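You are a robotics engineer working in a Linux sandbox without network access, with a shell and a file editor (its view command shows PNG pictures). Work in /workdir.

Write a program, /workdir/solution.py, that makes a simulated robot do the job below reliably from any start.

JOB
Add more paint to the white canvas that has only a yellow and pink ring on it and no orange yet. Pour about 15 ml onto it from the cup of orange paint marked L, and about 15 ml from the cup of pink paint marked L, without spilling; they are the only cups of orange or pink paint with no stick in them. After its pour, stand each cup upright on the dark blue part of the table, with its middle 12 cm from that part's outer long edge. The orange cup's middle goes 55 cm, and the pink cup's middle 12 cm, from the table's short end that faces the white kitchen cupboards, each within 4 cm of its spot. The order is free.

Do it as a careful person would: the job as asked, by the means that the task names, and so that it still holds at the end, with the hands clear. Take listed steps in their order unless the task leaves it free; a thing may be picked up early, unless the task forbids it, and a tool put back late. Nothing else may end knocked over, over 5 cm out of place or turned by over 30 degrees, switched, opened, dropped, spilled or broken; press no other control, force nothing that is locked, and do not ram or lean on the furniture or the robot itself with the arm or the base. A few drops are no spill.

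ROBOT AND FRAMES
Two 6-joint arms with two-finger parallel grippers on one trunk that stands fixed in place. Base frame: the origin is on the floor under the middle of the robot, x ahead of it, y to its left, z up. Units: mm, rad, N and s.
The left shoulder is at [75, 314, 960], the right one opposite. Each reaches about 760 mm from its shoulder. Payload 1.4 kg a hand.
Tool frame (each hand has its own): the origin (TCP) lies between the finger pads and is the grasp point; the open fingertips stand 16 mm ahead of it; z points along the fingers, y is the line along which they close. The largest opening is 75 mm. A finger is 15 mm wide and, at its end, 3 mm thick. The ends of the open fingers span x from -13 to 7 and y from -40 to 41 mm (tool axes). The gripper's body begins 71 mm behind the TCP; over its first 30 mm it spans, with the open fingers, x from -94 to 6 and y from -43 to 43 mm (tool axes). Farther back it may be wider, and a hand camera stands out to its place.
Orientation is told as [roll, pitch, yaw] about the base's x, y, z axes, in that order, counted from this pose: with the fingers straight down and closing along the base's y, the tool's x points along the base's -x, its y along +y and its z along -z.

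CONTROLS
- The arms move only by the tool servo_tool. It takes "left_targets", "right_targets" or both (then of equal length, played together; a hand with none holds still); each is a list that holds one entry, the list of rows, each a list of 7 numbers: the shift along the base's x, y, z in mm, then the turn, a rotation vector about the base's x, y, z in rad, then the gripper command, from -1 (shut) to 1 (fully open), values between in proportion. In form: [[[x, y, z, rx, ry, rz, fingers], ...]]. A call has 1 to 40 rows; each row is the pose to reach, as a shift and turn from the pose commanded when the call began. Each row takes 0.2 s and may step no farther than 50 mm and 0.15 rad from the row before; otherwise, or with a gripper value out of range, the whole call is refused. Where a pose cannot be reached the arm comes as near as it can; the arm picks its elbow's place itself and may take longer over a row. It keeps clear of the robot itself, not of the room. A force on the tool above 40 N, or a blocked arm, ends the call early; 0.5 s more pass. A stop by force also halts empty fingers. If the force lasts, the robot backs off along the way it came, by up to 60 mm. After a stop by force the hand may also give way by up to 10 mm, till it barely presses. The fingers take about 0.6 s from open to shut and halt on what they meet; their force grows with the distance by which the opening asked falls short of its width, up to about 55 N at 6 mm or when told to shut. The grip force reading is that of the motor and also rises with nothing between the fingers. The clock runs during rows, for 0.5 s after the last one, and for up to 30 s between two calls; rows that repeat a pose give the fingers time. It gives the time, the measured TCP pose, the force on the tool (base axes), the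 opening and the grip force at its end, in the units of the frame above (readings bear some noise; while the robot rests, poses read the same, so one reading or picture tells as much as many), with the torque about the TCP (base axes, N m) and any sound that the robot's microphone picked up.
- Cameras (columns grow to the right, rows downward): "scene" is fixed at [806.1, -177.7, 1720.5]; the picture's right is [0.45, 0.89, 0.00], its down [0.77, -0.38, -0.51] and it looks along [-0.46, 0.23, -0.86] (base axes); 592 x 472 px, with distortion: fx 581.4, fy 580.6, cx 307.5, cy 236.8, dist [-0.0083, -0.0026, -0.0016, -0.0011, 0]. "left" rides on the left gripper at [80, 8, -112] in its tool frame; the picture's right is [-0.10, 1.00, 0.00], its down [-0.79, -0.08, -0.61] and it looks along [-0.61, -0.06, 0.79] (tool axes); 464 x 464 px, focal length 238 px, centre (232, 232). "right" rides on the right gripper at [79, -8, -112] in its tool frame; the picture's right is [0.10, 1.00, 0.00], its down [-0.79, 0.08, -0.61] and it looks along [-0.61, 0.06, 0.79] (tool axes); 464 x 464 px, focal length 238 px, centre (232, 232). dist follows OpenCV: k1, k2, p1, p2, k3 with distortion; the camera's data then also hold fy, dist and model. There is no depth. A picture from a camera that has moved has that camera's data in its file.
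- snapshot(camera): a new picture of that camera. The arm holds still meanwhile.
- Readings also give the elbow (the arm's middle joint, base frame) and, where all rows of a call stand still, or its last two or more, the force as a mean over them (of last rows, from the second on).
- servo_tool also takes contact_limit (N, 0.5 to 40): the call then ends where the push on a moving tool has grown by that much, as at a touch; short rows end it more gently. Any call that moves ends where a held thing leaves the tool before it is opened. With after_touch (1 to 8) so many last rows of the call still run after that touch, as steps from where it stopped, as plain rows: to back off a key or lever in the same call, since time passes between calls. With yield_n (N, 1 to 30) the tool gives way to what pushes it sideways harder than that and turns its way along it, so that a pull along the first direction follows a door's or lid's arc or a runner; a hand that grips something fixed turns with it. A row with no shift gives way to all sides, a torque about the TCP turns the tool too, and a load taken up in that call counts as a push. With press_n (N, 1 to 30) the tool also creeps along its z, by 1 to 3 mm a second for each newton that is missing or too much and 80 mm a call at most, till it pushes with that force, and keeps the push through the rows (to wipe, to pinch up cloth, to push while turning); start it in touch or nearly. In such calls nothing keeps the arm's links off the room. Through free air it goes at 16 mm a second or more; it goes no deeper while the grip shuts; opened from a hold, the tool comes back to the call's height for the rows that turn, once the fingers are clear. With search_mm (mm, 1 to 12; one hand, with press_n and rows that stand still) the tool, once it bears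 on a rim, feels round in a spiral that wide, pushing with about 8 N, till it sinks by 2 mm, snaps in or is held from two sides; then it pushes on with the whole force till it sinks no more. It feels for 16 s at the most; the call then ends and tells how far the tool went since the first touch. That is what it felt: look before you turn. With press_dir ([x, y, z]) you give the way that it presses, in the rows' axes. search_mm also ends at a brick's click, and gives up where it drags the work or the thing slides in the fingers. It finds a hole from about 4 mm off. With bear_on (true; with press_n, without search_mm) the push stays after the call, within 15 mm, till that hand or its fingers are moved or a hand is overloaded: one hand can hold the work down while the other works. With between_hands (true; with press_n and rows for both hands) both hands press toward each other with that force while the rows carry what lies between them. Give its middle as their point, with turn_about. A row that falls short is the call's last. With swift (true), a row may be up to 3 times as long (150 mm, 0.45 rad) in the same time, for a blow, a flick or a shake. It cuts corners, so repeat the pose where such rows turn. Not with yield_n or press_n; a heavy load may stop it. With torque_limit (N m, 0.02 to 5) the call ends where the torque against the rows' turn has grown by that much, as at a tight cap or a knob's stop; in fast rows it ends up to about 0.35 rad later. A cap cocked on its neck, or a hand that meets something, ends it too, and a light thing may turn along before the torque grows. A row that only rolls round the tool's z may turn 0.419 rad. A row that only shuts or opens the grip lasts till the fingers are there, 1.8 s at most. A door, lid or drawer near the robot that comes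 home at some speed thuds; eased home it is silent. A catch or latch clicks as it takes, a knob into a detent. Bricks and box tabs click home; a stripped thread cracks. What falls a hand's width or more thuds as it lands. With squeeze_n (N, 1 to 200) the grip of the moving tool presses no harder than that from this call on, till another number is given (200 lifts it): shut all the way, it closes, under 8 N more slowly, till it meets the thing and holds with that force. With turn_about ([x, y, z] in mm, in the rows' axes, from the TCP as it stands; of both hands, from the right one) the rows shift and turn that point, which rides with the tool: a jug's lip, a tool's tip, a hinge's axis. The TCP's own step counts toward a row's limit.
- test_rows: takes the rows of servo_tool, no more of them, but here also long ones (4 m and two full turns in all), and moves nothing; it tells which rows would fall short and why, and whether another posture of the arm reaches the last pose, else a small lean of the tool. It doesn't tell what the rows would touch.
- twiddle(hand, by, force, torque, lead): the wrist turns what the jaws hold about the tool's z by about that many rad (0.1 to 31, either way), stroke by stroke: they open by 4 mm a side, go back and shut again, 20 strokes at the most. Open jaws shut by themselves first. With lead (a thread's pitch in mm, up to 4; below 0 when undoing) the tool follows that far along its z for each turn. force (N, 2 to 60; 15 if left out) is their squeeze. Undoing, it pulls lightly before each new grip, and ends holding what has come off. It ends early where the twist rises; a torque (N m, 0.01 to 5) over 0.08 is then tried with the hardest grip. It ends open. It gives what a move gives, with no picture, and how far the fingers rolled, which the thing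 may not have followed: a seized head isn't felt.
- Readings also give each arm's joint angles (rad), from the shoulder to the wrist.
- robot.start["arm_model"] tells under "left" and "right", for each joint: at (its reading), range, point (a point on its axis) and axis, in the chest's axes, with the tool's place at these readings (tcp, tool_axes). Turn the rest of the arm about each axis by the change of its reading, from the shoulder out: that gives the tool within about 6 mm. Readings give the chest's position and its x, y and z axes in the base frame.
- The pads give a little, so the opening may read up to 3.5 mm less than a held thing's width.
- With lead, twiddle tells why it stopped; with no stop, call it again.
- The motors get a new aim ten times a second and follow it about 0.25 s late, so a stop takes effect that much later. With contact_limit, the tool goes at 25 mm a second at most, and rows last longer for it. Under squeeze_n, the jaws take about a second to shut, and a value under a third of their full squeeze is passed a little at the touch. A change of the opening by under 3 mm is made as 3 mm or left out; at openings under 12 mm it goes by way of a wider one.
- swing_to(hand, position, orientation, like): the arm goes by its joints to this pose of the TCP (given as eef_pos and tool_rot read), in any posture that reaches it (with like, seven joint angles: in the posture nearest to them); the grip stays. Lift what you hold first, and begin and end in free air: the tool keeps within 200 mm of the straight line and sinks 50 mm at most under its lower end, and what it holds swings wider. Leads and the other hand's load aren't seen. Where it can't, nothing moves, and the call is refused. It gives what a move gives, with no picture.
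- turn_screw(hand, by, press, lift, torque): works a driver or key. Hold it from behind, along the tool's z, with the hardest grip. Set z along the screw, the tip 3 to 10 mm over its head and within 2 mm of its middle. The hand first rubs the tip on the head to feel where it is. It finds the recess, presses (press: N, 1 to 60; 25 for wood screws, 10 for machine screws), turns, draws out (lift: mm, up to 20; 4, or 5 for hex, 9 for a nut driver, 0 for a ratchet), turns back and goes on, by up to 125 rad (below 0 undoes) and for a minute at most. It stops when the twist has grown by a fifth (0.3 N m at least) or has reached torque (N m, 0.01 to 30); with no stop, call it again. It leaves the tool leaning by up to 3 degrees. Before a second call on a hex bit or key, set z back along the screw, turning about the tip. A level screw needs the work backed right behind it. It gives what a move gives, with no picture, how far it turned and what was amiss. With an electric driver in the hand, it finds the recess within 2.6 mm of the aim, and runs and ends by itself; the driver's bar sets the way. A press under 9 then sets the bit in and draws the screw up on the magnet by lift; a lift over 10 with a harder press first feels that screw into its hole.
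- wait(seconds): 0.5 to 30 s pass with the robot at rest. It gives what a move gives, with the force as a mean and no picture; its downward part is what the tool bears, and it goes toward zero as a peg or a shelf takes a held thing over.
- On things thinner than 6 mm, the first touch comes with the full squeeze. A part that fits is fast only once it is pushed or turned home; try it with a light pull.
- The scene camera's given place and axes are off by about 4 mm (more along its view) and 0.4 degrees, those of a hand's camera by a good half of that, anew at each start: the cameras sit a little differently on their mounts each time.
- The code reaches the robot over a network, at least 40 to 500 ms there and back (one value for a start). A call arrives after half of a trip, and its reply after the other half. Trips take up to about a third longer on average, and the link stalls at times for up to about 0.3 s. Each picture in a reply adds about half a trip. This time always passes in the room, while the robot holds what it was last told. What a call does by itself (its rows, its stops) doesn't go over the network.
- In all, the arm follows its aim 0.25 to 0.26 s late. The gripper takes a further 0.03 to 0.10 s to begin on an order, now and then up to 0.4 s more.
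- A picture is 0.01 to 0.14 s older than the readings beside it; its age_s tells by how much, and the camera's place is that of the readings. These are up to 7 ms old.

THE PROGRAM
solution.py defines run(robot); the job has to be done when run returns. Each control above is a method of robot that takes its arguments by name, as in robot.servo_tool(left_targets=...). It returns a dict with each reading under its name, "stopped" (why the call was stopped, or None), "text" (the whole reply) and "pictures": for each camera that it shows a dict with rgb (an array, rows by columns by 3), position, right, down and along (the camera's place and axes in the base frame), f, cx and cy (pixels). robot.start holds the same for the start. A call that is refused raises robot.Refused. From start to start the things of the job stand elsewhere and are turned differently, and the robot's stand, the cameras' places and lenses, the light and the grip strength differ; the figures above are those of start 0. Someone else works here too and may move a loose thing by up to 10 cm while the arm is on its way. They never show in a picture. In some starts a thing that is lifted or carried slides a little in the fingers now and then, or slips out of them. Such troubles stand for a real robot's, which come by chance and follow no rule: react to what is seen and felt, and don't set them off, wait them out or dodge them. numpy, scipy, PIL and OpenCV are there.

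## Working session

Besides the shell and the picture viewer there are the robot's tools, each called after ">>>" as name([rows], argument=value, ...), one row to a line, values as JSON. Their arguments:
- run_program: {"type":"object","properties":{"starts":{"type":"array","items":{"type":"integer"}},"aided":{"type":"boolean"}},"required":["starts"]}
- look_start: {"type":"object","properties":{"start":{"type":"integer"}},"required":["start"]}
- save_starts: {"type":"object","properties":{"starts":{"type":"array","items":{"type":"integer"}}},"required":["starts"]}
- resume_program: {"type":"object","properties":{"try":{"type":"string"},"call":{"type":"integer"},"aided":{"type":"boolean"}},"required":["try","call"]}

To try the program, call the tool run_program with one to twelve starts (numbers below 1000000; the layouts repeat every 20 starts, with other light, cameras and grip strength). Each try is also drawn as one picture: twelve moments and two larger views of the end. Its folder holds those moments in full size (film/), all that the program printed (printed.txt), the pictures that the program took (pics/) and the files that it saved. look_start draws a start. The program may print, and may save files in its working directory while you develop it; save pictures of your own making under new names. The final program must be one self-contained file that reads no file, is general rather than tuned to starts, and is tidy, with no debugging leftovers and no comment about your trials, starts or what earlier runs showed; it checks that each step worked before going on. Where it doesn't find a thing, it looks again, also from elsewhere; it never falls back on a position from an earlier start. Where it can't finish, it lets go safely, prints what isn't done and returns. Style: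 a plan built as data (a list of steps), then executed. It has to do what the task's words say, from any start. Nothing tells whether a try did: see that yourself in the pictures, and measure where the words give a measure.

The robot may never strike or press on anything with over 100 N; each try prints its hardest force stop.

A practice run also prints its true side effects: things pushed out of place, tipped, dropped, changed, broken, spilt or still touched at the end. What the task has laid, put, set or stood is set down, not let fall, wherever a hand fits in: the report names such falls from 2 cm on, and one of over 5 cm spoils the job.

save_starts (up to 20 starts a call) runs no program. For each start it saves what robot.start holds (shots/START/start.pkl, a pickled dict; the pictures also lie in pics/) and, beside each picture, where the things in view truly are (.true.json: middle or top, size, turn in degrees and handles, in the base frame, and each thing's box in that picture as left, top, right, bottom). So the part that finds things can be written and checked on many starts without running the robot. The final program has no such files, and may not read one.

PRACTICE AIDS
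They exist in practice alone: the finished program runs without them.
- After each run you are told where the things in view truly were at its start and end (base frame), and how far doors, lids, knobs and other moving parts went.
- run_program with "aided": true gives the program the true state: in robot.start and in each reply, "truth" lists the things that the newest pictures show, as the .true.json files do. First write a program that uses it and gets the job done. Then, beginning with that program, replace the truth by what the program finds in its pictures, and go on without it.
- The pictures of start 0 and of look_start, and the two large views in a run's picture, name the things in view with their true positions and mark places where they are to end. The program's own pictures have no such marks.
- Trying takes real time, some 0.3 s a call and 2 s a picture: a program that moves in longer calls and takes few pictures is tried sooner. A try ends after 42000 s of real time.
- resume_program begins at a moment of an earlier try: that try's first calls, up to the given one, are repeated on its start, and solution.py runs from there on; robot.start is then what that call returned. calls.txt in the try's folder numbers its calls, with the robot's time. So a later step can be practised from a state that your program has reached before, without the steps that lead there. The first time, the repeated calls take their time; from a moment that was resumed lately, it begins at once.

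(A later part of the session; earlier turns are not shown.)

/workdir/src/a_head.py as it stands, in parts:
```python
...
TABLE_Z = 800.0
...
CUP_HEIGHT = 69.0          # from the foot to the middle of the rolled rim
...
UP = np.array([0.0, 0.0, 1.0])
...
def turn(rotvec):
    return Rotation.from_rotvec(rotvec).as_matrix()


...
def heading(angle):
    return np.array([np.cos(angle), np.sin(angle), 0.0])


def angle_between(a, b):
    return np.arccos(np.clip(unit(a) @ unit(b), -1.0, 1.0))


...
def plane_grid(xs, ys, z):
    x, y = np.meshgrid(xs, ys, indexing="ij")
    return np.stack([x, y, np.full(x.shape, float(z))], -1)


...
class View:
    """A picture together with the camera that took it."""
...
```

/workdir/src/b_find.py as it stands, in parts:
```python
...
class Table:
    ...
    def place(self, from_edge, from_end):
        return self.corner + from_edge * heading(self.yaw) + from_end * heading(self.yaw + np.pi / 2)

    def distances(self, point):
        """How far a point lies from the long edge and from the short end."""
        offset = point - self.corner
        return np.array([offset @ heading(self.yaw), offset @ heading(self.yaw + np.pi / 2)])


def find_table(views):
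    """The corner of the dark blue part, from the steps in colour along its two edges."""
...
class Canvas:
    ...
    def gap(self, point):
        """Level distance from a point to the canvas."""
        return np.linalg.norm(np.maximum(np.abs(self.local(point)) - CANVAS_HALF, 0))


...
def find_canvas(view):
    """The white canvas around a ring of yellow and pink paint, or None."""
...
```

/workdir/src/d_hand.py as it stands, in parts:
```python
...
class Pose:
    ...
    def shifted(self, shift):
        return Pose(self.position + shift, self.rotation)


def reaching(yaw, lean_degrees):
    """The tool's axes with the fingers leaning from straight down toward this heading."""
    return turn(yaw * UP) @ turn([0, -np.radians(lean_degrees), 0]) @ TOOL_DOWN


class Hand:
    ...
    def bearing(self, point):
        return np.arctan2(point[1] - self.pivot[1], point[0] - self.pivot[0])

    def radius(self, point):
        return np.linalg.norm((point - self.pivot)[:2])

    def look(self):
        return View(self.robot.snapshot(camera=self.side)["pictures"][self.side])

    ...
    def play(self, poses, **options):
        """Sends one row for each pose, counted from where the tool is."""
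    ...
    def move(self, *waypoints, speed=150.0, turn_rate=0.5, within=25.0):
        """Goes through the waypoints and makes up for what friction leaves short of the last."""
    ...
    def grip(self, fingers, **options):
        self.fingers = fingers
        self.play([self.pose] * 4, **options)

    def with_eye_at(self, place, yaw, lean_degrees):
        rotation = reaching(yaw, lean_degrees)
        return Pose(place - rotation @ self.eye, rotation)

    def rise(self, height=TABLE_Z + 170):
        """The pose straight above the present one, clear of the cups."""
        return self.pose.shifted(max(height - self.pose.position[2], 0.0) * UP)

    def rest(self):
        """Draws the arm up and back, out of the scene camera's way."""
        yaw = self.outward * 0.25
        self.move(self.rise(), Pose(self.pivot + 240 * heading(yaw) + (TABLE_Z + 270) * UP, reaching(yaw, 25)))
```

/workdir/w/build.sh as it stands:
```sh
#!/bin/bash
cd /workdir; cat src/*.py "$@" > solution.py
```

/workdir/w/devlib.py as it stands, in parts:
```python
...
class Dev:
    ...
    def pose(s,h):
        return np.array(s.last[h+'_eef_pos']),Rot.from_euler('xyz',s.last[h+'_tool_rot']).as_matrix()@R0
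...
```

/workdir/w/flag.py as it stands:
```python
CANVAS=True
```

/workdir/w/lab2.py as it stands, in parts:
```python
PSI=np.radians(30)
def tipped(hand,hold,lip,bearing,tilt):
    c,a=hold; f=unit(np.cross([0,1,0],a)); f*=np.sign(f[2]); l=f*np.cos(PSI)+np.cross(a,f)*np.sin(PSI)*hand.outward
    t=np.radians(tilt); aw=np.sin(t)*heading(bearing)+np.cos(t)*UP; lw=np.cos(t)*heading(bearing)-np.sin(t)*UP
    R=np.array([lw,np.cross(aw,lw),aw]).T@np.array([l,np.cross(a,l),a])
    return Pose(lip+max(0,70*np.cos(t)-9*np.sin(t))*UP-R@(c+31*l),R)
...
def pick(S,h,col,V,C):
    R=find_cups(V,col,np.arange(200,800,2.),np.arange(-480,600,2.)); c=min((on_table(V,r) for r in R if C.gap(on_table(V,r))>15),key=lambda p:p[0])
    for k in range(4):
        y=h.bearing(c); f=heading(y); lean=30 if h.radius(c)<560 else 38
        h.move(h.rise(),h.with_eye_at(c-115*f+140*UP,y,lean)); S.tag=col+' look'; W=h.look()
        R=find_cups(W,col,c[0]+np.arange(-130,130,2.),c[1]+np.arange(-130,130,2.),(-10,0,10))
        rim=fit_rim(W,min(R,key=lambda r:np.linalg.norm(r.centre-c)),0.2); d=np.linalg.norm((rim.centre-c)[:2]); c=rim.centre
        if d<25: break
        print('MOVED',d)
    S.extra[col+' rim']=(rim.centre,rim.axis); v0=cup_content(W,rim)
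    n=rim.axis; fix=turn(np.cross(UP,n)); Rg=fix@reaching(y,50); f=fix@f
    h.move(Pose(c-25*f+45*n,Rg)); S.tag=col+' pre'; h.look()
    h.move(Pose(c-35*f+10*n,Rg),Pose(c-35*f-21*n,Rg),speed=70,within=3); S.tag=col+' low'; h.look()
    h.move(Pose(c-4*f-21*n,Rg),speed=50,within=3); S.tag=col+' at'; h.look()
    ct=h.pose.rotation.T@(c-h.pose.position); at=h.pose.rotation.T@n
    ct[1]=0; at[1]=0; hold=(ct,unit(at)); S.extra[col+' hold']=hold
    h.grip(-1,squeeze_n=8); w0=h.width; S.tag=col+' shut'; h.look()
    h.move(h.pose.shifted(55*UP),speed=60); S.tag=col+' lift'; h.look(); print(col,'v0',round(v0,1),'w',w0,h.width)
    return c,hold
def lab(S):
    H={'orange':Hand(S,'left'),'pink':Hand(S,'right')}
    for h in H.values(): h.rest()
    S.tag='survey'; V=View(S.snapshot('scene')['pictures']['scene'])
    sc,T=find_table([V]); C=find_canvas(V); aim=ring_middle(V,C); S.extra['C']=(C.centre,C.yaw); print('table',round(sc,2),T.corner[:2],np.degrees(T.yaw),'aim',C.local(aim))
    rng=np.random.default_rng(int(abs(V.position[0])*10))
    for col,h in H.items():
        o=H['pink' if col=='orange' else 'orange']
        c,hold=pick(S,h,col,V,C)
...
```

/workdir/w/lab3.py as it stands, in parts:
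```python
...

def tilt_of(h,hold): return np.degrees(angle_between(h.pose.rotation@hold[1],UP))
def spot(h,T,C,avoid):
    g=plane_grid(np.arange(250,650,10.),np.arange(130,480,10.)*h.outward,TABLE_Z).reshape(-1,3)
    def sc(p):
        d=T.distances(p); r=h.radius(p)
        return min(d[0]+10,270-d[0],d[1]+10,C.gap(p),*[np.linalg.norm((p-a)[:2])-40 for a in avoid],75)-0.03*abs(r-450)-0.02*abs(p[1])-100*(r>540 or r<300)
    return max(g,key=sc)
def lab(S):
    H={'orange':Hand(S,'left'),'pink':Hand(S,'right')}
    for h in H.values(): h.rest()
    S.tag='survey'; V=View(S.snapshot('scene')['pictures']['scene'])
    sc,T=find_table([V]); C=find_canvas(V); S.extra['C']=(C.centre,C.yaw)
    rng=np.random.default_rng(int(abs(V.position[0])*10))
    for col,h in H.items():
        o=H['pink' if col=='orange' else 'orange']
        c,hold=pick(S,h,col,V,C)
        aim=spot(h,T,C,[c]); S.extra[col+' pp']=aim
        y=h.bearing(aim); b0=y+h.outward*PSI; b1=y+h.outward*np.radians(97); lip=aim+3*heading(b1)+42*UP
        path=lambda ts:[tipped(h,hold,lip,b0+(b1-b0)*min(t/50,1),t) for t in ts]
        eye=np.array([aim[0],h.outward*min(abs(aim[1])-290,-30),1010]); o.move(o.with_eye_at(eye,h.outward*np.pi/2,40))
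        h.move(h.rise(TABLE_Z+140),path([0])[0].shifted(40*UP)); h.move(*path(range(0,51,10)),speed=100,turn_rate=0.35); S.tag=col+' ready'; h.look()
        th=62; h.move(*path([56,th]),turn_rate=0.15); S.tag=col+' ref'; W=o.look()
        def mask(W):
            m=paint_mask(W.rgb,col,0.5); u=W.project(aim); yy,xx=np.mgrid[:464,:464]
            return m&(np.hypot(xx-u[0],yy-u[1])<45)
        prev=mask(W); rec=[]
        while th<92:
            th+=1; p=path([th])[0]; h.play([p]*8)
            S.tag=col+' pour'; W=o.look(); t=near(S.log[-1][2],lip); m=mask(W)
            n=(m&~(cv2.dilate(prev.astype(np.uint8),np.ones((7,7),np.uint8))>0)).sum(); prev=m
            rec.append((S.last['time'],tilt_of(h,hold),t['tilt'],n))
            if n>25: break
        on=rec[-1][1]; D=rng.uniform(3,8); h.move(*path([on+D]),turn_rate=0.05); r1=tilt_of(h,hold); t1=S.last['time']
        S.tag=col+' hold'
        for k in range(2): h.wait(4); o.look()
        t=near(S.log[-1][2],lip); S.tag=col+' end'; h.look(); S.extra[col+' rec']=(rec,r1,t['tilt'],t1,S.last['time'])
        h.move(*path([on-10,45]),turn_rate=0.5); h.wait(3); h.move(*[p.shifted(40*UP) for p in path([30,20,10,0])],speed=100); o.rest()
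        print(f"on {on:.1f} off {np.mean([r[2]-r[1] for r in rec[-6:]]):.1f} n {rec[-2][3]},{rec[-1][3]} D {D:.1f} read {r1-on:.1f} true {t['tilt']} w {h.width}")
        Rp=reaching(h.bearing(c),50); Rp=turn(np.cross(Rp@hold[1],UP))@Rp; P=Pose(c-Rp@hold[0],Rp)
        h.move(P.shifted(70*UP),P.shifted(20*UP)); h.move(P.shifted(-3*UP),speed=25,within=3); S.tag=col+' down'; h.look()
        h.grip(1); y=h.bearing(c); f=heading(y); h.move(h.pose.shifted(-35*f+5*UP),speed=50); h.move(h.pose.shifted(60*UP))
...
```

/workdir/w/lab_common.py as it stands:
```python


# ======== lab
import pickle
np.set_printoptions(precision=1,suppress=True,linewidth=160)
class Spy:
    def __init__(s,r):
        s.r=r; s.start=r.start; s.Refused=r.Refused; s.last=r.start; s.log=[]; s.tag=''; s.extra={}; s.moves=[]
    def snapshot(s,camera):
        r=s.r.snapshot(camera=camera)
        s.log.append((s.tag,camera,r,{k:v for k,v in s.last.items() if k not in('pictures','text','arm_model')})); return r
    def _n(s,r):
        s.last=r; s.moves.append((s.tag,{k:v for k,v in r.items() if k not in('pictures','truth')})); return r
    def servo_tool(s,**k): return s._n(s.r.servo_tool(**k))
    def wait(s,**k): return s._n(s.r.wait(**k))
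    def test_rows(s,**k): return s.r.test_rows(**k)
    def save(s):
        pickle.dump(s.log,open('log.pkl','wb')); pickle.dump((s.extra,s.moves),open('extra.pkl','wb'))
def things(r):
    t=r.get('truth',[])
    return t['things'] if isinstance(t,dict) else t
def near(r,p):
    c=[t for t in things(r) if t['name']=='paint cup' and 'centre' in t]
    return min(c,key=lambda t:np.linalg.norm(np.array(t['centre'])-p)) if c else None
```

View /workdir/w/a.png

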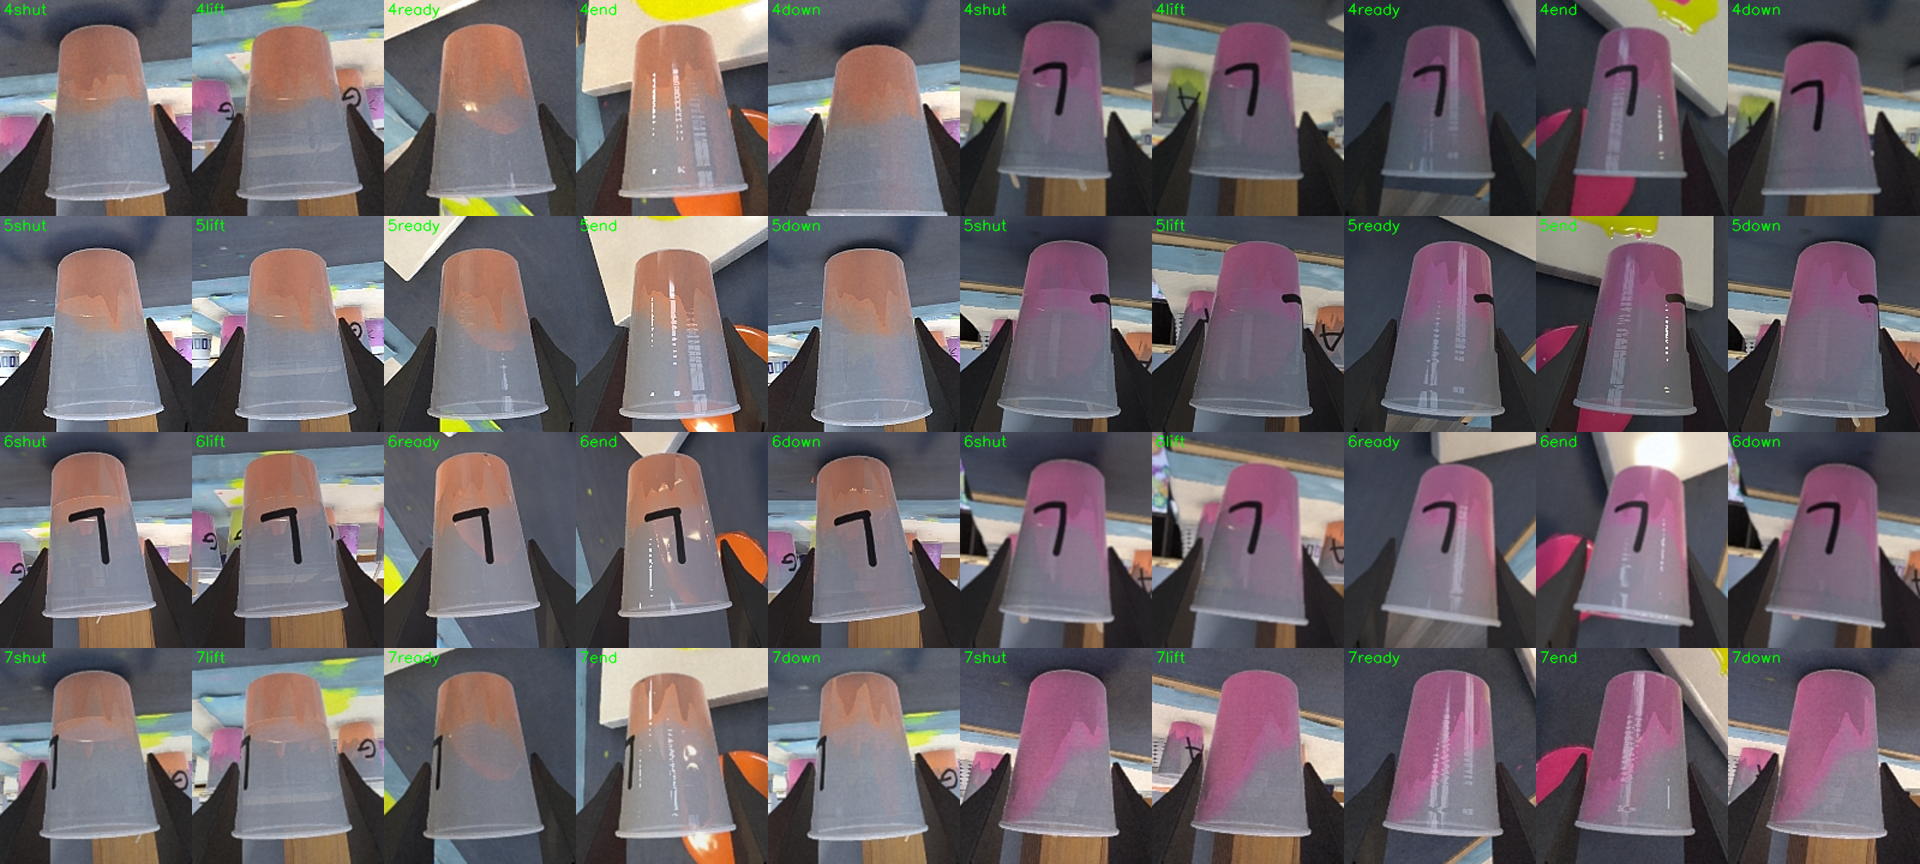

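```bash
cd /workdir; python3 - <<'E'
s=open('w/lab2.py').read()
head=s[:s.index('def lab(S):')]
head=head.replace("""        h.move(h.rise(),h.with_eye_at(c-115*f+140*UP,y,lean)); S.tag=col+' look'; W=h.look()""","""        if k==0:
            y2=y-h.outward*0.6; h.move(h.rise(),h.with_eye_at(c-120*heading(y2)+138*UP,y2,lean)); S.tag=col+' side'; h.look()
        h.move(h.rise(),h.with_eye_at(c-120*f+138*UP,y,lean)); S.tag=col+' look'; W=h.look()""").replace("h.move(Pose(c-25*f+45*n,Rg)); S.tag=col+' pre'; h.look()\n    h.move(","h.move(Pose(c-25*f+45*n,Rg),")
open('w/lab4.py','w').write(head+'''
def tilt_of(h,hold): return np.degrees(angle_between(h.pose.rotation@hold[1],UP))
def spot(h,T,C,avoid):
    g=plane_grid(np.arange(250,650,10.),np.arange(130,480,10.)*h.outward,TABLE_Z).reshape(-1,3)
    def sc(p):
        d=T.distances(p); r=h.radius(p)
        return min(d[0]+10,270-d[0],d[1]+10,C.gap(p),*[np.linalg.norm((p-a)[:2])-40 for a in avoid],75)-0.03*abs(r-450)-0.02*abs(p[1])-100*(r>540 or r<300)
    return max(g,key=sc)
def lab(S):
    H={'orange':Hand(S,'left'),'pink':Hand(S,'right')}
    for h in H.values(): h.rest()
    S.tag='survey'; V=View(S.snapshot('scene')['pictures']['scene'])
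    sc,T=find_table([V]); C=find_canvas(V); S.extra['C']=(C.centre,C.yaw); print('table',round(sc,2),T.corner[:2],np.degrees(T.yaw))
    rng=np.random.default_rng(int(abs(V.position[0])*10))
    for col,h in H.items():
        o=H['pink' if col=='orange' else 'orange']; g=T.place(120,120 if col=='pink' else 550)+CUP_HEIGHT*UP
        c,hold=pick(S,h,col,V,C)
        aim=C.centre if CANVAS else spot(h,T,C,[g]); S.extra[col+' aim']=aim
        y=h.bearing(aim); b0=y+h.outward*PSI; b1=y+h.outward*np.radians(97); lip=aim+4*heading(b1)+42*UP
        path=lambda ts:[tipped(h,hold,lip,b0+(b1-b0)*min(t/50,1),t) for t in ts]
        vy=b1+h.outward*np.radians(45 if CANVAS else -50); o.move(o.with_eye_at(aim-280*heading(vy)+165*UP,vy,38)); S.tag=col+' empty'; o.look()
        if not CANVAS: h.move(h.rise(TABLE_Z+140),path([0])[0].shifted(40*UP))
        h.move(*path(range(0,51,10)),speed=100,turn_rate=0.35); S.tag=col+' ready'; h.look()
        th=62; h.move(*path([56,th]),turn_rate=0.15); rec=[]; stop=rng.uniform(75.5,79); S.tag=col+' pour'
        while th<95:
            o.look(); t=near(S.log[-1][2],lip)
            if CANVAS: S.snapshot('scene')
            rec.append((S.last['time'],tilt_of(h,hold),t['tilt']))
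            if rec[-1][1]+np.mean([r[2]-r[1] for r in rec[-5:]])>stop-0.5: break
            th+=1; h.play(path([th])*8)
        h.wait(5); S.tag=col+' end'; h.look(); S.extra[col+' rec']=rec
        h.move(*path([th-12,45]),turn_rate=0.5); h.wait(3); h.move(*[p.shifted(40*UP) for p in path([30,20,10,0])],speed=100); S.tag=col+' after'; o.look(); o.rest()
        print(f"read {rec[-1][1]:.1f} off {np.mean([r[2]-r[1] for r in rec[-6:]]):.1f} w {h.width} dt {rec[-1][0]-rec[-2][0]:.1f}")
        pp=spot(h,T,C,[g] if CANVAS else [g,aim,aim]); S.extra[col+' pp']=pp; y=h.bearing(pp)
        if CANVAS or np.linalg.norm(pp-aim)>95:
            b0=y+h.outward*PSI; b1=y+h.outward*np.radians(95); lip=pp+45*UP+4*heading(b1)
            h.move(*path(range(0,51,10)),speed=100,turn_rate=0.35)
            h.move(*path([60,70]),turn_rate=0.2);  h.move(*path([80,90,100,108]),turn_rate=0.05); h.wait(25)
            h.move(*path([100,90,80,70,60,50]),turn_rate=0.4); h.wait(2); h.move(*path([40,30,20,10,0]),speed=100)
        Rp=reaching(h.bearing(g),50); Rp=turn(np.cross(Rp@hold[1],UP))@Rp; P=Pose(g-Rp@hold[0],Rp)
        h.move(P.shifted(180*UP)); h.wait(5); S.tag=col+' puddle'; S.snapshot('scene')
        h.move(P.shifted(20*UP)); h.move(P,speed=25,within=3); S.tag=col+' down'; h.look()
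        h.grip(1); f=heading(h.bearing(g)); h.move(h.pose.shifted(-35*f+5*UP),speed=50)
        h.rest(); S.tag=col+' rest'; V=View(S.snapshot('scene')['pictures']['scene'])
''')
E
w/build.sh w/lab_common.py w/lab4.py w/flag.py; python3 -c "import solution"
```

```text
(no output)
```

>>> run_program(starts=[8,9,10,11], aided=true)

```text
start 8: the program ran to its end; ended at 412 s after 190 calls; force stops 0; side effects: spilled 31 ml or g; something was spilt; picture: runs/011_start8/film.png
truly, at the start (base frame, mm): paint cup middle [496.0, 364.0, 835.0], turned -174.0 degrees; ring patterned canvas middle [396.0, 9.0, 809.0], turned -98.0 degrees; pouring table top [696.0, 334.0, 800.0], turned -90.0 degrees; paint cup middle [475.0, -218.0, 835.0], turned -175.0 degrees; paint cup middle [672.0, -228.0, 837.0], turned -90.0 degrees; paint cup middle [678.0, -163.0, 837.0], turned -90.0 degrees; yellow-tipped cup-a stirring stick middle [685.0, -148.0, 856.0], turned -114.0 degrees; paint cup middle [670.0, -77.0, 837.0], turned -90.0 degrees; orange-tipped cup-a stirring stick middle [675.0, -61.0, 856.0], turned -108.0 degrees; paint cup middle [678.0, 491.0, 837.0], turned -90.0 degrees; plastic tumbler middle [681.0, 710.0, 838.0], turned -90.0 degrees; paint cup middle [681.0, 389.0, 837.0], turned -90.0 degrees; orange-tipped cup-g stirring stick middle [684.0, 373.0, 856.0], turned 99.0 degrees; paper cup middle [782.0, -78.0, 831.0], turned -80.0 degrees
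truly, at the end (base frame, mm): paint cup middle [371.0, 279.0, 835.0], turned 172.0 degrees; ring patterned canvas middle [396.0, 9.0, 809.0], turned -98.0 degrees; pouring table top [696.0, 334.0, 800.0], turned -90.0 degrees; paint cup middle [368.0, -149.0, 835.0], turned -161.0 degrees; pink-tipped cup-g stirring stick middle [658.0, 239.0, 854.0], turned -12.0 degrees; orange-tipped cup-g stirring stick middle [684.0, 373.0, 856.0], turned 99.0 degrees; paint cup middle [671.0, 303.0, 837.0], turned -90.0 degrees
table 0.77 [ 246. -272.] 0.0
orange v0 31.4 w 51.4 51.8
read 79.1 off -2.0 w 51.8 dt 3.4
pink v0 36.3 w 53.8 53.8
read 77.0 off -1.5 w 53.8 dt 3.4

start 9: the program ran to its end; ended at 427 s after 189 calls; force stops 0; side effects: spilled 32 ml or g; something was spilt; picture: runs/011_start9/film.png
truly, at the start (base frame, mm): paint cup middle [477.0, 257.0, 835.0], turned 67.0 degrees; ring patterned canvas middle [434.0, 23.0, 808.0], turned 172.0 degrees; paint cup middle [576.0, -222.0, 835.0], turned -153.0 degrees; paint cup middle [722.0, -278.0, 837.0], turned -90.0 degrees; paint cup middle [728.0, -213.0, 837.0], turned -90.0 degrees; paint cup middle [728.0, 441.0, 837.0], turned -90.0 degrees; pink-tipped cup-p stirring stick middle [740.0, 428.0, 856.0], turned 132.0 degrees; paint cup middle [720.0, -127.0, 837.0], turned -90.0 degrees; orange-tipped cup-a stirring stick middle [725.0, -111.0, 856.0], turned -108.0 degrees; yellow-tipped cup-p stirring stick middle [744.0, 499.0, 854.0], turned 36.0 degrees; paint cup middle [756.0, 508.0, 837.0], turned -90.0 degrees; paint cup middle [732.0, 50.0, 837.0], turned -90.0 degrees; yellow-tipped cup-l stirring stick middle [744.0, 58.0, 854.0], turned -147.0 degrees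; paper cup middle [814.0, 159.0, 831.0], turned -75.0 degrees
truly, at the end (base frame, mm): paint cup middle [402.0, 231.0, 835.0], turned 62.0 degrees; ring patterned canvas middle [434.0, 23.0, 808.0], turned 172.0 degrees; paint cup middle [400.0, -198.0, 835.0], turned -145.0 degrees
table 0.85 [ 281.2 -318.5] -0.5
orange v0 31.0 w 50.4 50.4
read 77.0 off -0.0 w 50.4 dt 3.7
pink v0 33.6 w 51.8 52.1
read 78.0 off -0.0 w 52.1 dt 3.7

start 10: the program crashed; ended at 214 s after 98 calls; force stops 0; side effects: spilled 15 ml or g; something was spilt; picture: runs/011_start10/film.png
truly, at the start (base frame, mm): paint cup middle [506.0, 348.0, 835.0], turned 92.0 degrees; ring patterned canvas middle [414.0, 27.0, 808.0], turned -73.0 degrees; paint cup middle [639.0, -110.0, 837.0], turned 168.0 degrees; paint cup middle [722.0, -228.0, 837.0], turned -90.0 degrees; pink-tipped cup-a stirring stick middle [736.0, -225.0, 854.0], turned -168.0 degrees; paint cup middle [728.0, -163.0, 837.0], turned -90.0 degrees; yellow-tipped cup-a stirring stick middle [735.0, -148.0, 856.0], turned -114.0 degrees; paint cup middle [720.0, -77.0, 837.0], turned -90.0 degrees; orange-tipped cup-a stirring stick middle [725.0, -61.0, 856.0], turned -108.0 degrees
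truly, at the end (base frame, mm): paint cup middle [404.0, 291.0, 835.0], turned 78.0 degrees; ring patterned canvas middle [414.0, 27.0, 808.0], turned -73.0 degrees; paint cup middle [639.0, -110.0, 837.0], turned 168.0 degrees; yellow-tipped cup-a stirring stick middle [735.0, -148.0, 856.0], turned -114.0 degrees; orange-tipped cup-a stirring stick middle [725.0, -61.0, 856.0], turned -108.0 degrees; paint cup middle [720.0, -77.0, 837.0], turned -90.0 degrees; paint cup middle [728.0, -163.0, 837.0], turned -90.0 degrees; pink-tipped cup-a stirring stick middle [736.0, -225.0, 854.0], turned -168.0 degrees; paint cup middle [722.0, -228.0, 837.0], turned -90.0 degrees; paper cup middle [832.0, -78.0, 831.0], turned -80.0 degrees; paper cup middle [825.0, -13.0, 831.0], turned -90.0 degrees; paint cup middle [732.0, 100.0, 837.0], turned -90.0 degrees; yellow-tipped cup-l stirring stick middle [744.0, 108.0, 854.0], turned -147.0 degrees; paper cup middle [844.0, -251.0, 831.0], turned -90.0 degrees; orange canvas middle [946.0, -178.0, 868.0], turned -91.0 degrees; paper cup middle [822.0, 134.0, 831.0], turned -85.0 degrees
table 0.62 [ 298.2 -255.4] 0.5
orange v0 27.1 w 51.0 51.0
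read 77.0 off -0.5 w 48.6 dt 3.4
Traceback (most recent call last):
  File "solution.py", line 574, in run
    try: lab(S)
         ~~~^^^
  File "solution.py", line 612, in lab
    c,hold=pick(S,h,col,V,C)
           ~~~~^^^^^^^^^^^^^
  File "solution.py", line 581, in pick
    y2=y-h.outward*0.6; h.move(h.rise(),h.with_eye_at(c-120*heading(y2)+138*UP,y2,lean)); S.tag=col+' side'; h.look()
                        ~~~~~~^^^^^^^^^^^^^^^^^^^^^^^^^^^^^^^^^^^^^^^^^^^^^^^^^^^^^^^^^^
  File "solution.py", line 516, in move
    raise Failed(f"the {self.side} arm stays {miss:.0f} mm short of its aim")
<run_path>.Failed: the right arm stays 63 mm short of its aim

start 11: the program crashed; ended at 12 s after 6 calls; force stops 0; side effects: none; picture: runs/011_start11/film.png
truly, at the start (base frame, mm): paint cup middle [637.0, 165.0, 837.0], turned -178.0 degrees; ring patterned canvas middle [407.0, 73.0, 808.0], turned -72.0 degrees; pouring table top [746.0, 334.0, 800.0], turned -90.0 degrees; paint cup middle [576.0, -180.0, 835.0], turned -145.0 degrees; pink-tipped cup-g stirring stick middle [708.0, 239.0, 854.0], turned -12.0 degrees; paint cup middle [721.0, 303.0, 837.0], turned -90.0 degrees; paint cup middle [723.0, 236.0, 837.0], turned -90.0 degrees; paint cup middle [722.0, -228.0, 837.0], turned -90.0 degrees; orange-tipped cup-g stirring stick middle [734.0, 373.0, 856.0], turned 99.0 degrees; paint cup middle [731.0, 389.0, 837.0], turned -90.0 degrees; paint cup middle [728.0, -163.0, 837.0], turned -90.0 degrees; yellow-tipped cup-a stirring stick middle [735.0, -148.0, 856.0], turned -114.0 degrees; paint cup middle [728.0, 491.0, 837.0], turned -90.0 degrees; pink-tipped cup-p stirring stick middle [740.0, 478.0, 856.0], turned 132.0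 degrees; paint cup middle [732.0, 100.0, 837.0], turned -90.0 degrees; yellow-tipped cup-l stirring stick middle [744.0, 108.0, 854.0], turned -147.0 degrees
truly, at the end (base frame, mm): paint cup middle [637.0, 165.0, 837.0], turned -178.0 degrees; ring patterned canvas middle [407.0, 73.0, 808.0], turned -72.0 degrees; pouring table top [746.0, 334.0, 800.0], turned -90.0 degrees; paint cup middle [576.0, -180.0, 835.0], turned -145.0 degrees; pink-tipped cup-g stirring stick middle [708.0, 239.0, 854.0], turned -12.0 degrees; yellow-tipped cup-l stirring stick middle [744.0, 108.0, 854.0], turned -147.0 degrees; paint cup middle [723.0, 236.0, 837.0], turned -90.0 degrees; paint cup middle [732.0, 100.0, 837.0], turned -90.0 degrees; paint cup middle [721.0, 303.0, 837.0], turned -90.0 degrees; paper cup middle [814.0, 209.0, 831.0], turned -75.0 degrees; paper cup middle [822.0, 134.0, 831.0], turned -85.0 degrees; orange-tipped cup-g stirring stick middle [734.0, 373.0, 856.0], turned 99.0 degrees; orange-tipped cup-a stirring stick middle [725.0, -61.0, 856.0], turned -108.0 degrees; paint cup middle [731.0, 389.0, 837.0], turned -90.0 degrees; paint cup middle [720.0, -77.0, 837.0], turned -90.0 degrees; paper cup middle [814.0, 366.0, 831.0], turned -82.0 degrees
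table 0.7 [ 285.7 -270.5] -0.5
Traceback (most recent call last):
  File "solution.py", line 574, in run
    try: lab(S)
         ~~~^^^
  File "solution.py", line 612, in lab
    c,hold=pick(S,h,col,V,C)
           ~~~~^^^^^^^^^^^^^
  File "solution.py", line 581, in pick
    y2=y-h.outward*0.6; h.move(h.rise(),h.with_eye_at(c-120*heading(y2)+138*UP,y2,lean)); S.tag=col+' side'; h.look()
                        ~~~~~~^^^^^^^^^^^^^^^^^^^^^^^^^^^^^^^^^^^^^^^^^^^^^^^^^^^^^^^^^^
  File "solution.py", line 516, in move
    raise Failed(f"the {self.side} arm stays {miss:.0f} mm short of its aim")
<run_path>.Failed: the left arm stays 29 mm short of its aim
```

```bash
cd /workdir; ls; ls w; ls runs 2>/dev/null; wc -l src/*.py w/lab*.py; cat src/a_head.py
```

```text
pics
runs
shots
solution.py
src
start0
w
a.png
b.png
build.sh
cups.png
devlib.py
e1.py
e2.py
e3.py
e4.py
flag.py
kin.py
lab1.py
lab2.py
lab3.py
lab4.py
lab_common.py
ld.py
m0.png
m12.png
m18.png
m6.png
mont.py
t1.py
t10.py
t11.py
t12.py
t13.py
t14.py
t15.py
t16.py
t2.py
t3.py
t4.py
t5.py
t6.py
t7.py
t8.py
t9.py
vis.py
002_start10
003_start0
004_start0
005_start0
006_start0
007_start0
008_start1
008_start2
008_start3
009_start1
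009_start2
009_start3
010_start4
010_start5
010_start6
010_start7
011_start10
011_start11
011_start8
011_start9
  132 src/a_head.py
  209 src/b_find.py
   98 src/c_paint.py
   94 src/d_hand.py
   50 w/lab1.py
   80 w/lab2.py
   81 w/lab3.py
   82 w/lab4.py
   24 w/lab_common.py
  850 total
"""Pour about 15 ml of pink and of orange paint onto the ring canvas, then stand each cup on its spot.

Units are mm, rad (unless a name says degrees), ml and s; places are in the robot's base frame.
"""
import copy
from dataclasses import dataclass

import cv2
import numpy as np
from scipy.ndimage import map_coordinates, maximum_filter, median_filter
from scipy.optimize import least_squares
from scipy.spatial.transform import Rotation

TABLE_Z = 800.0
CANVAS_HALF = np.array([127.0, 101.5])
CANVAS_Z = TABLE_Z + 17.5
CUP_HEIGHT = 69.0          # from the foot to the middle of the rolled rim
RIM_R = 31.75              # middle line of the rolled rim
MOUTH_R, FOOT_R = 30.7, 21.3
UP = np.array([0.0, 0.0, 1.0])
HUES = {"pink": (305, 352), "orange": (8, 31), "yellow": (48, 85)}


class Failed(Exception):
    """A step that could not be done."""


# ---------------------------------------------------------------- geometry

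def unit(v):
    v = np.asarray(v, float)
    return v / np.linalg.norm(v)


def turn(rotvec):
    return Rotation.from_rotvec(rotvec).as_matrix()


def rotvec_of(matrix):
    return Rotation.from_matrix(matrix).as_rotvec()


def heading(angle):
    return np.array([np.cos(angle), np.sin(angle), 0.0])


def angle_between(a, b):
    return np.arccos(np.clip(unit(a) @ unit(b), -1.0, 1.0))


def across(axis):
    """Two unit vectors square to the axis and to each other."""
    a = unit(np.cross([0, 1, 0] if abs(axis[1]) < 0.9 else [1, 0, 0], axis))
    return a, np.cross(axis, a)


def circle(centre, axis, radius, count=72):
    a, b = across(axis)
    t = np.arange(count)[:, None] * 2 * np.pi / count
    return np.asarray(centre)[..., None, :] + radius * (np.cos(t) * a + np.sin(t) * b)


def curve_normals(pixels):
    """Unit normals of a closed curve of pixels."""
    t = np.roll(pixels, -1, -2) - np.roll(pixels, 1, -2)
    t /= np.linalg.norm(t, axis=-1, keepdims=True) + 1e-9
    return np.stack([t[..., 1], -t[..., 0]], -1)


def plane_grid(xs, ys, z):
    x, y = np.meshgrid(xs, ys, indexing="ij")
    return np.stack([x, y, np.full(x.shape, float(z))], -1)


def wall_radius(depth):
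    """The cup's radius at this depth under its rim."""
    return MOUTH_R - (MOUTH_R - FOOT_R) * depth / CUP_HEIGHT


# ---------------------------------------------------------------- pictures

class View:
    """A picture together with the camera that took it."""

    def __init__(self, picture):
        self.rgb = np.asarray(picture["rgb"], np.float32)
        self.white = self.rgb.min(2)
        self.position = np.array(picture["position"], float)
        u, _, vt = np.linalg.svd(np.array([picture[k] for k in ("right", "down", "along")], float))
        self.axes = u @ vt
        self.focal = np.array([picture["f"], picture.get("fy", picture["f"])], float)
        self.centre = np.array([picture["cx"], picture["cy"]], float) - 0.5
        self.dist = np.array(picture.get("dist", np.zeros(5)), float)

    def moved(self, spin, shift):
        """The same picture, with the camera thought of as turned and shifted."""
        view = copy.copy(self)
        view.axes, view.position = self.axes @ turn(spin).T, self.position + shift
        return view

    def project(self, points):
        q = (np.asarray(points, float) - self.position) @ self.axes.T
        depth = np.maximum(q[..., 2], 1e-3)
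        x, y = q[..., 0] / depth, q[..., 1] / depth
        k1, k2, p1, p2, k3 = self.dist
        r2 = np.minimum(x * x + y * y, 2.5)
        gain = 1 + r2 * (k1 + r2 * (k2 + r2 * k3))
        xt, yt = np.clip(x, -2, 2), np.clip(y, -2, 2)
        u = x * gain + 2 * p1 * xt * yt + p2 * (r2 + 2 * xt * xt)
        v = y * gain + p1 * (r2 + 2 * yt * yt) + 2 * p2 * xt * yt
        return np.stack([u, v], -1) * self.focal + self.centre

    def scale(self, points):
        """Pixels to the millimetre at these points."""
        return self.focal[0] / np.maximum((np.asarray(points) - self.position) @ self.axes[2], 1.0)

    def colours(self, pixels):
        """Colours at the pixels; NaN outside the picture."""
        return np.stack([sample(self.rgb[..., k], pixels) for k in range(3)], -1)


def sample(channel, pixels):
    return map_coordinates(channel, [pixels[..., 1], pixels[..., 0]], order=1, cval=np.nan)


def paint_mask(rgb, colour, saturation=0.35):
    flat = np.nan_to_num(rgb).reshape(-1, 1, 3).astype(np.float32) / 255
    hue, sat, value = cv2.cvtColor(flat, cv2.COLOR_RGB2HSV).reshape(-1, 3).T
    low, high = HUES[colour]
    return ((hue > low) & (hue < high) & (sat > saturation) & (value > 0.2)).reshape(rgb.shape[:-1])
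```

```bash
cd /workdir; cat src/b_find.py
```

```text
# ---------------------------------------------------------------- finding the table

@dataclass
class Table:
    corner: np.ndarray     # where the dark part's outer long edge meets the short end
    yaw: float

    def place(self, from_edge, from_end):
        return self.corner + from_edge * heading(self.yaw) + from_end * heading(self.yaw + np.pi / 2)

    def distances(self, point):
        """How far a point lies from the long edge and from the short end."""
        offset = point - self.corner
        return np.array([offset @ heading(self.yaw), offset @ heading(self.yaw + np.pi / 2)])


def find_table(views):
    """The corner of the dark blue part, from the steps in colour along its two edges."""
    step, reach = 2.0, 6
    xs, ys = np.arange(100, 720, step), np.arange(-560, 520, step)
    best = (0.0, None)
    for yaw in np.radians(np.arange(-12, 12.1, 0.5)):
        points = plane_grid(xs, ys, TABLE_Z) @ turn(yaw * UP).T
        edge, end = 0.0, 0.0
        for view in views:
            uv = view.project(points).astype(np.float32)
            rgb = cv2.remap(view.rgb, uv[..., 0], uv[..., 1], cv2.INTER_LINEAR, borderValue=(np.nan,) * 3)
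            rgb = cv2.blur(rgb, (3, 3)) + 4
            look = np.stack([np.log(rgb[..., 2] / rgb[..., 0]) / 0.08, np.log(rgb.mean(-1)) / 0.3], -1)
            blue = (look[..., 0] > 1.5) & (rgb.mean(-1) < 150)
            if blue.sum() < 2000:
                continue
            top = np.nan_to_num(np.exp(-0.25 * ((look - np.median(look[blue], 0)) ** 2).sum(-1)))
            steps = []
            for axis in (0, 1):
                jump = np.linalg.norm(np.roll(look, -2, axis) - np.roll(look, 2, axis), axis=-1)
                steps.append(np.nan_to_num(np.tanh(jump / 2)) * np.roll(top, -reach, axis)
                             * (1 - 0.7 * np.roll(top, reach, axis)))
            edge, end = np.maximum(edge, steps[0]), np.maximum(end, steps[1])
        if np.isscalar(edge):
            continue
        # Mean support of 600 mm of long edge and of 260 mm of short end, starting at each corner.
        edge = cv2.blur(edge, (300, 1), anchor=(0, 0), borderType=cv2.BORDER_CONSTANT)
        end = cv2.blur(end, (1, 130), anchor=(0, 0), borderType=cv2.BORDER_CONSTANT)
        score = cv2.blur(np.sqrt(np.abs(edge * end)), (3, 3))[:180, :260]
        i, j = np.unravel_index(score.argmax(), score.shape)
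        if score[i, j] > best[0]:
            best = (score[i, j], Table(points[i, j], yaw))
    return best


# ---------------------------------------------------------------- finding the canvas

@dataclass
class Canvas:
    centre: np.ndarray     # middle of its top face
    yaw: float             # of its long side

    def points(self, local):
        """Base-frame places of points given along and across the top face."""
        local = np.asarray(local, float)
        return (self.centre + local[..., :1] * heading(self.yaw)
                + local[..., 1:] * heading(self.yaw + np.pi / 2))

    def local(self, point):
        offset = point - self.centre
        return np.array([offset @ heading(self.yaw), offset @ heading(self.yaw + np.pi / 2)])

    def gap(self, point):
        """Level distance from a point to the canvas."""
        return np.linalg.norm(np.maximum(np.abs(self.local(point)) - CANVAS_HALF, 0))


def canvas_outline(canvas, eye, count=24):
    """Points on the canvas's outline as seen from the eye, and their outward directions."""
    t = np.linspace(-0.88, 0.88, count)[:, None]
    points, outward = [], []
    for side in np.array([[1, 0], [0, 1], [-1, 0], [0, -1]]):
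        line = canvas.points((side + t * side[::-1]) * CANVAS_HALF)
        normal = canvas.points(side) - canvas.centre
        if (eye - line[0]) @ normal > 0:
            line = line - (CANVAS_Z - TABLE_Z - 1) * UP
        points.append(line)
        outward.append(np.tile(normal, (count, 1)))
    return np.concatenate(points), np.concatenate(outward)


def outline_contrast(view, canvas, shifts, band):
    """For each shift of the canvas, how much brighter it is just inside its outline than outside."""
    points, outward = canvas_outline(canvas, view.position, 12)
    points = points + shifts[:, None]
    inner = sample(view.rgb[..., 0], view.project(points - band * outward))
    outer = sample(view.rgb[..., 0], view.project(points + band * outward))
    return np.nan_to_num(np.clip((inner - outer) / (inner + outer + 10), -0.2, 0.3)).mean(-1) / 0.3


def find_canvas(view):
    """The white canvas around a ring of yellow and pink paint, or None."""
    grid = plane_grid(np.arange(120, 760, 3.0), np.arange(-450, 550, 3.0), CANVAS_Z)
    rgb = view.colours(view.project(grid))
    yellow, pink = paint_mask(rgb, "yellow", 0.22), paint_mask(rgb, "pink", 0.15)
    radius = np.hypot(*np.mgrid[-30:31, -30:31]) * 3.0
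    outer, inner = ((radius > 50) & (radius < 70)).astype(np.float32), (radius < 52).astype(np.float32)
    ring = (cv2.filter2D(yellow.astype(np.float32), -1, outer / outer.sum())
            * np.minimum(cv2.filter2D(pink.astype(np.float32), -1, inner / inner.sum()) + 0.1, 0.4) / 0.4)
    if ring.max() < 0.15:
        return None
    canvas = Canvas(grid[np.unravel_index(ring.argmax(), ring.shape)], 0.0)
    for span, pitch, turns, band in ((30, 6, np.arange(0, 180, 4), 9), (6, 1.5, np.arange(-4, 4.1, 1), 4)):
        offsets = np.arange(-span, span + 0.1, pitch)
        shifts = plane_grid(offsets, offsets, 0).reshape(-1, 3)
        yaws = canvas.yaw + np.radians(turns)
        scores = np.array([outline_contrast(view, Canvas(canvas.centre, yaw), shifts, band) for yaw in yaws])
        i, j = np.unravel_index(scores.argmax(), scores.shape)
        canvas = Canvas(canvas.centre + shifts[j], yaws[i])
    return canvas if scores.max() > 0.45 else None


# ---------------------------------------------------------------- finding cups

@dataclass
class Rim:
    centre: np.ndarray
    axis: np.ndarray
    support: float = 0.0   # share of the ring that the picture bears out


def ridge(view, pixels, normals, width):
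    """How much whiter the pixels are than their neighbours on both sides."""
    middle = sample(view.white, pixels)
    a, b = sample(view.white, pixels + width * normals), sample(view.white, pixels - width * normals)
    return np.nan_to_num((middle - 0.7 * np.maximum(a, b) - 0.3 * np.minimum(a, b)) / (middle + 25))


def rim_scores(view, centres, axis):
    pixels = view.project(circle(centres, axis, RIM_R, 32))
    width = np.maximum(2.0, 2.4 * view.scale(centres))[:, None, None]
    return np.clip(ridge(view, pixels, curve_normals(pixels), width), 0, 0.12).mean(-1) / 0.12


def fit_rim(view, rim, lean=0.1):
    """Fits the rim's ring to the picture; lean is how far its axis may be expected to differ."""
    centre, axis, count = rim.centre, rim.axis, 120
    t = np.arange(count)[:, None] * 2 * np.pi / count
    for reach in (4.0, 3.0, 2.5):
        pixels = view.project(circle(centre, axis, RIM_R, count))
        normals = curve_normals(pixels)
        width = max(2.0, 2.4 * view.scale(centre))
        offsets = np.arange(-reach, reach + 0.01, 0.25)
        profile = ridge(view, pixels[:, None] + offsets[:, None] * normals[:, None], normals[:, None], width)
        peak, at = profile.max(1), profile.argmax(1)
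        weight = np.clip(profile - 0.5 * peak[:, None], 0, None) * (np.abs(offsets - offsets[at, None]) < width)
        found = pixels + (weight @ offsets / (weight.sum(1) + 1e-9))[:, None] * normals
        seen = (peak > 0.04) & (at > 0) & (at < len(offsets) - 1)
        if seen.sum() < 20:
            return Rim(centre, axis)
        a, b = across(axis)

        def misfit(x):
            tilt = turn(x[3] * a + x[4] * b)
            ring = centre + x[:3] + RIM_R * (np.cos(t) * a + np.sin(t) * b) @ tilt.T
            return np.r_[((view.project(ring) - found) * normals).sum(1)[seen],
                         (tilt @ axis - rim.axis) * 0.3 / lean]

        fit = least_squares(misfit, np.zeros(5), loss="soft_l1", f_scale=0.3, x_scale=[1, 1, 1, 0.02, 0.02])
        centre, axis = centre + fit.x[:3], turn(fit.x[3] * a + fit.x[4] * b) @ axis
    return Rim(centre, axis, (np.abs(fit.fun[:-3]) < 0.7).sum() / count)


def paint_shares(view, rim):
    """How much of the cup's lower part shows each colour of paint."""
    points = np.concatenate([circle(rim.centre - depth * rim.axis, rim.axis, radius, 24)
                             for depth in (44, 52, 60, 66) for radius in (8, 15, 20)])
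    rgb = view.colours(view.project(points))
    return {colour: paint_mask(rgb, colour, 0.22).mean() for colour in HUES}


def find_cups(view, colour, xs, ys, heights=(0.0,)):
    """Rims of the upright cups with paint of this colour over a grid of places, the clearest first."""
    found = []
    for height in heights:
        grid = plane_grid(xs, ys, TABLE_Z + CUP_HEIGHT + height)
        tinted = paint_mask(view.colours(view.project(grid - 55 * UP)), colour, 0.22).astype(np.float32)
        window = int(30 / (xs[1] - xs[0])) | 1
        likely = cv2.blur(tinted, (window, window)) > 0.04
        score = np.zeros(likely.shape)
        if likely.any():
            score[likely] = rim_scores(view, grid[likely], UP)
        peaks = (score > 0.3) & (score == maximum_filter(score, window))
        found += zip(score[peaks], grid[peaks])
    rims = []
    for _, centre in sorted(found, key=lambda entry: -entry[0])[:16]:
        if any(angle_between(centre - view.position, rim.centre - view.position)
               < 20 / np.linalg.norm(centre - view.position) for rim in rims):
            continue
        rim = fit_rim(view, Rim(centre, UP), 0.05)
        shares = paint_shares(view, rim)
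        if (rim.support > 0.5 and angle_between(rim.axis, UP) < 0.25 and abs(rim.centre[2] - centre[2]) < 50
                and shares[colour] > 0.1 and max(shares, key=shares.get) == colour):
            rims.append(rim)
    return rims


def on_table(view, rim):
    """Where the line of sight to a rim passes the height of a standing cup's rim."""
    sight = rim.centre - view.position
    return view.position + sight * (TABLE_Z + CUP_HEIGHT - view.position[2]) / sight[2]
```

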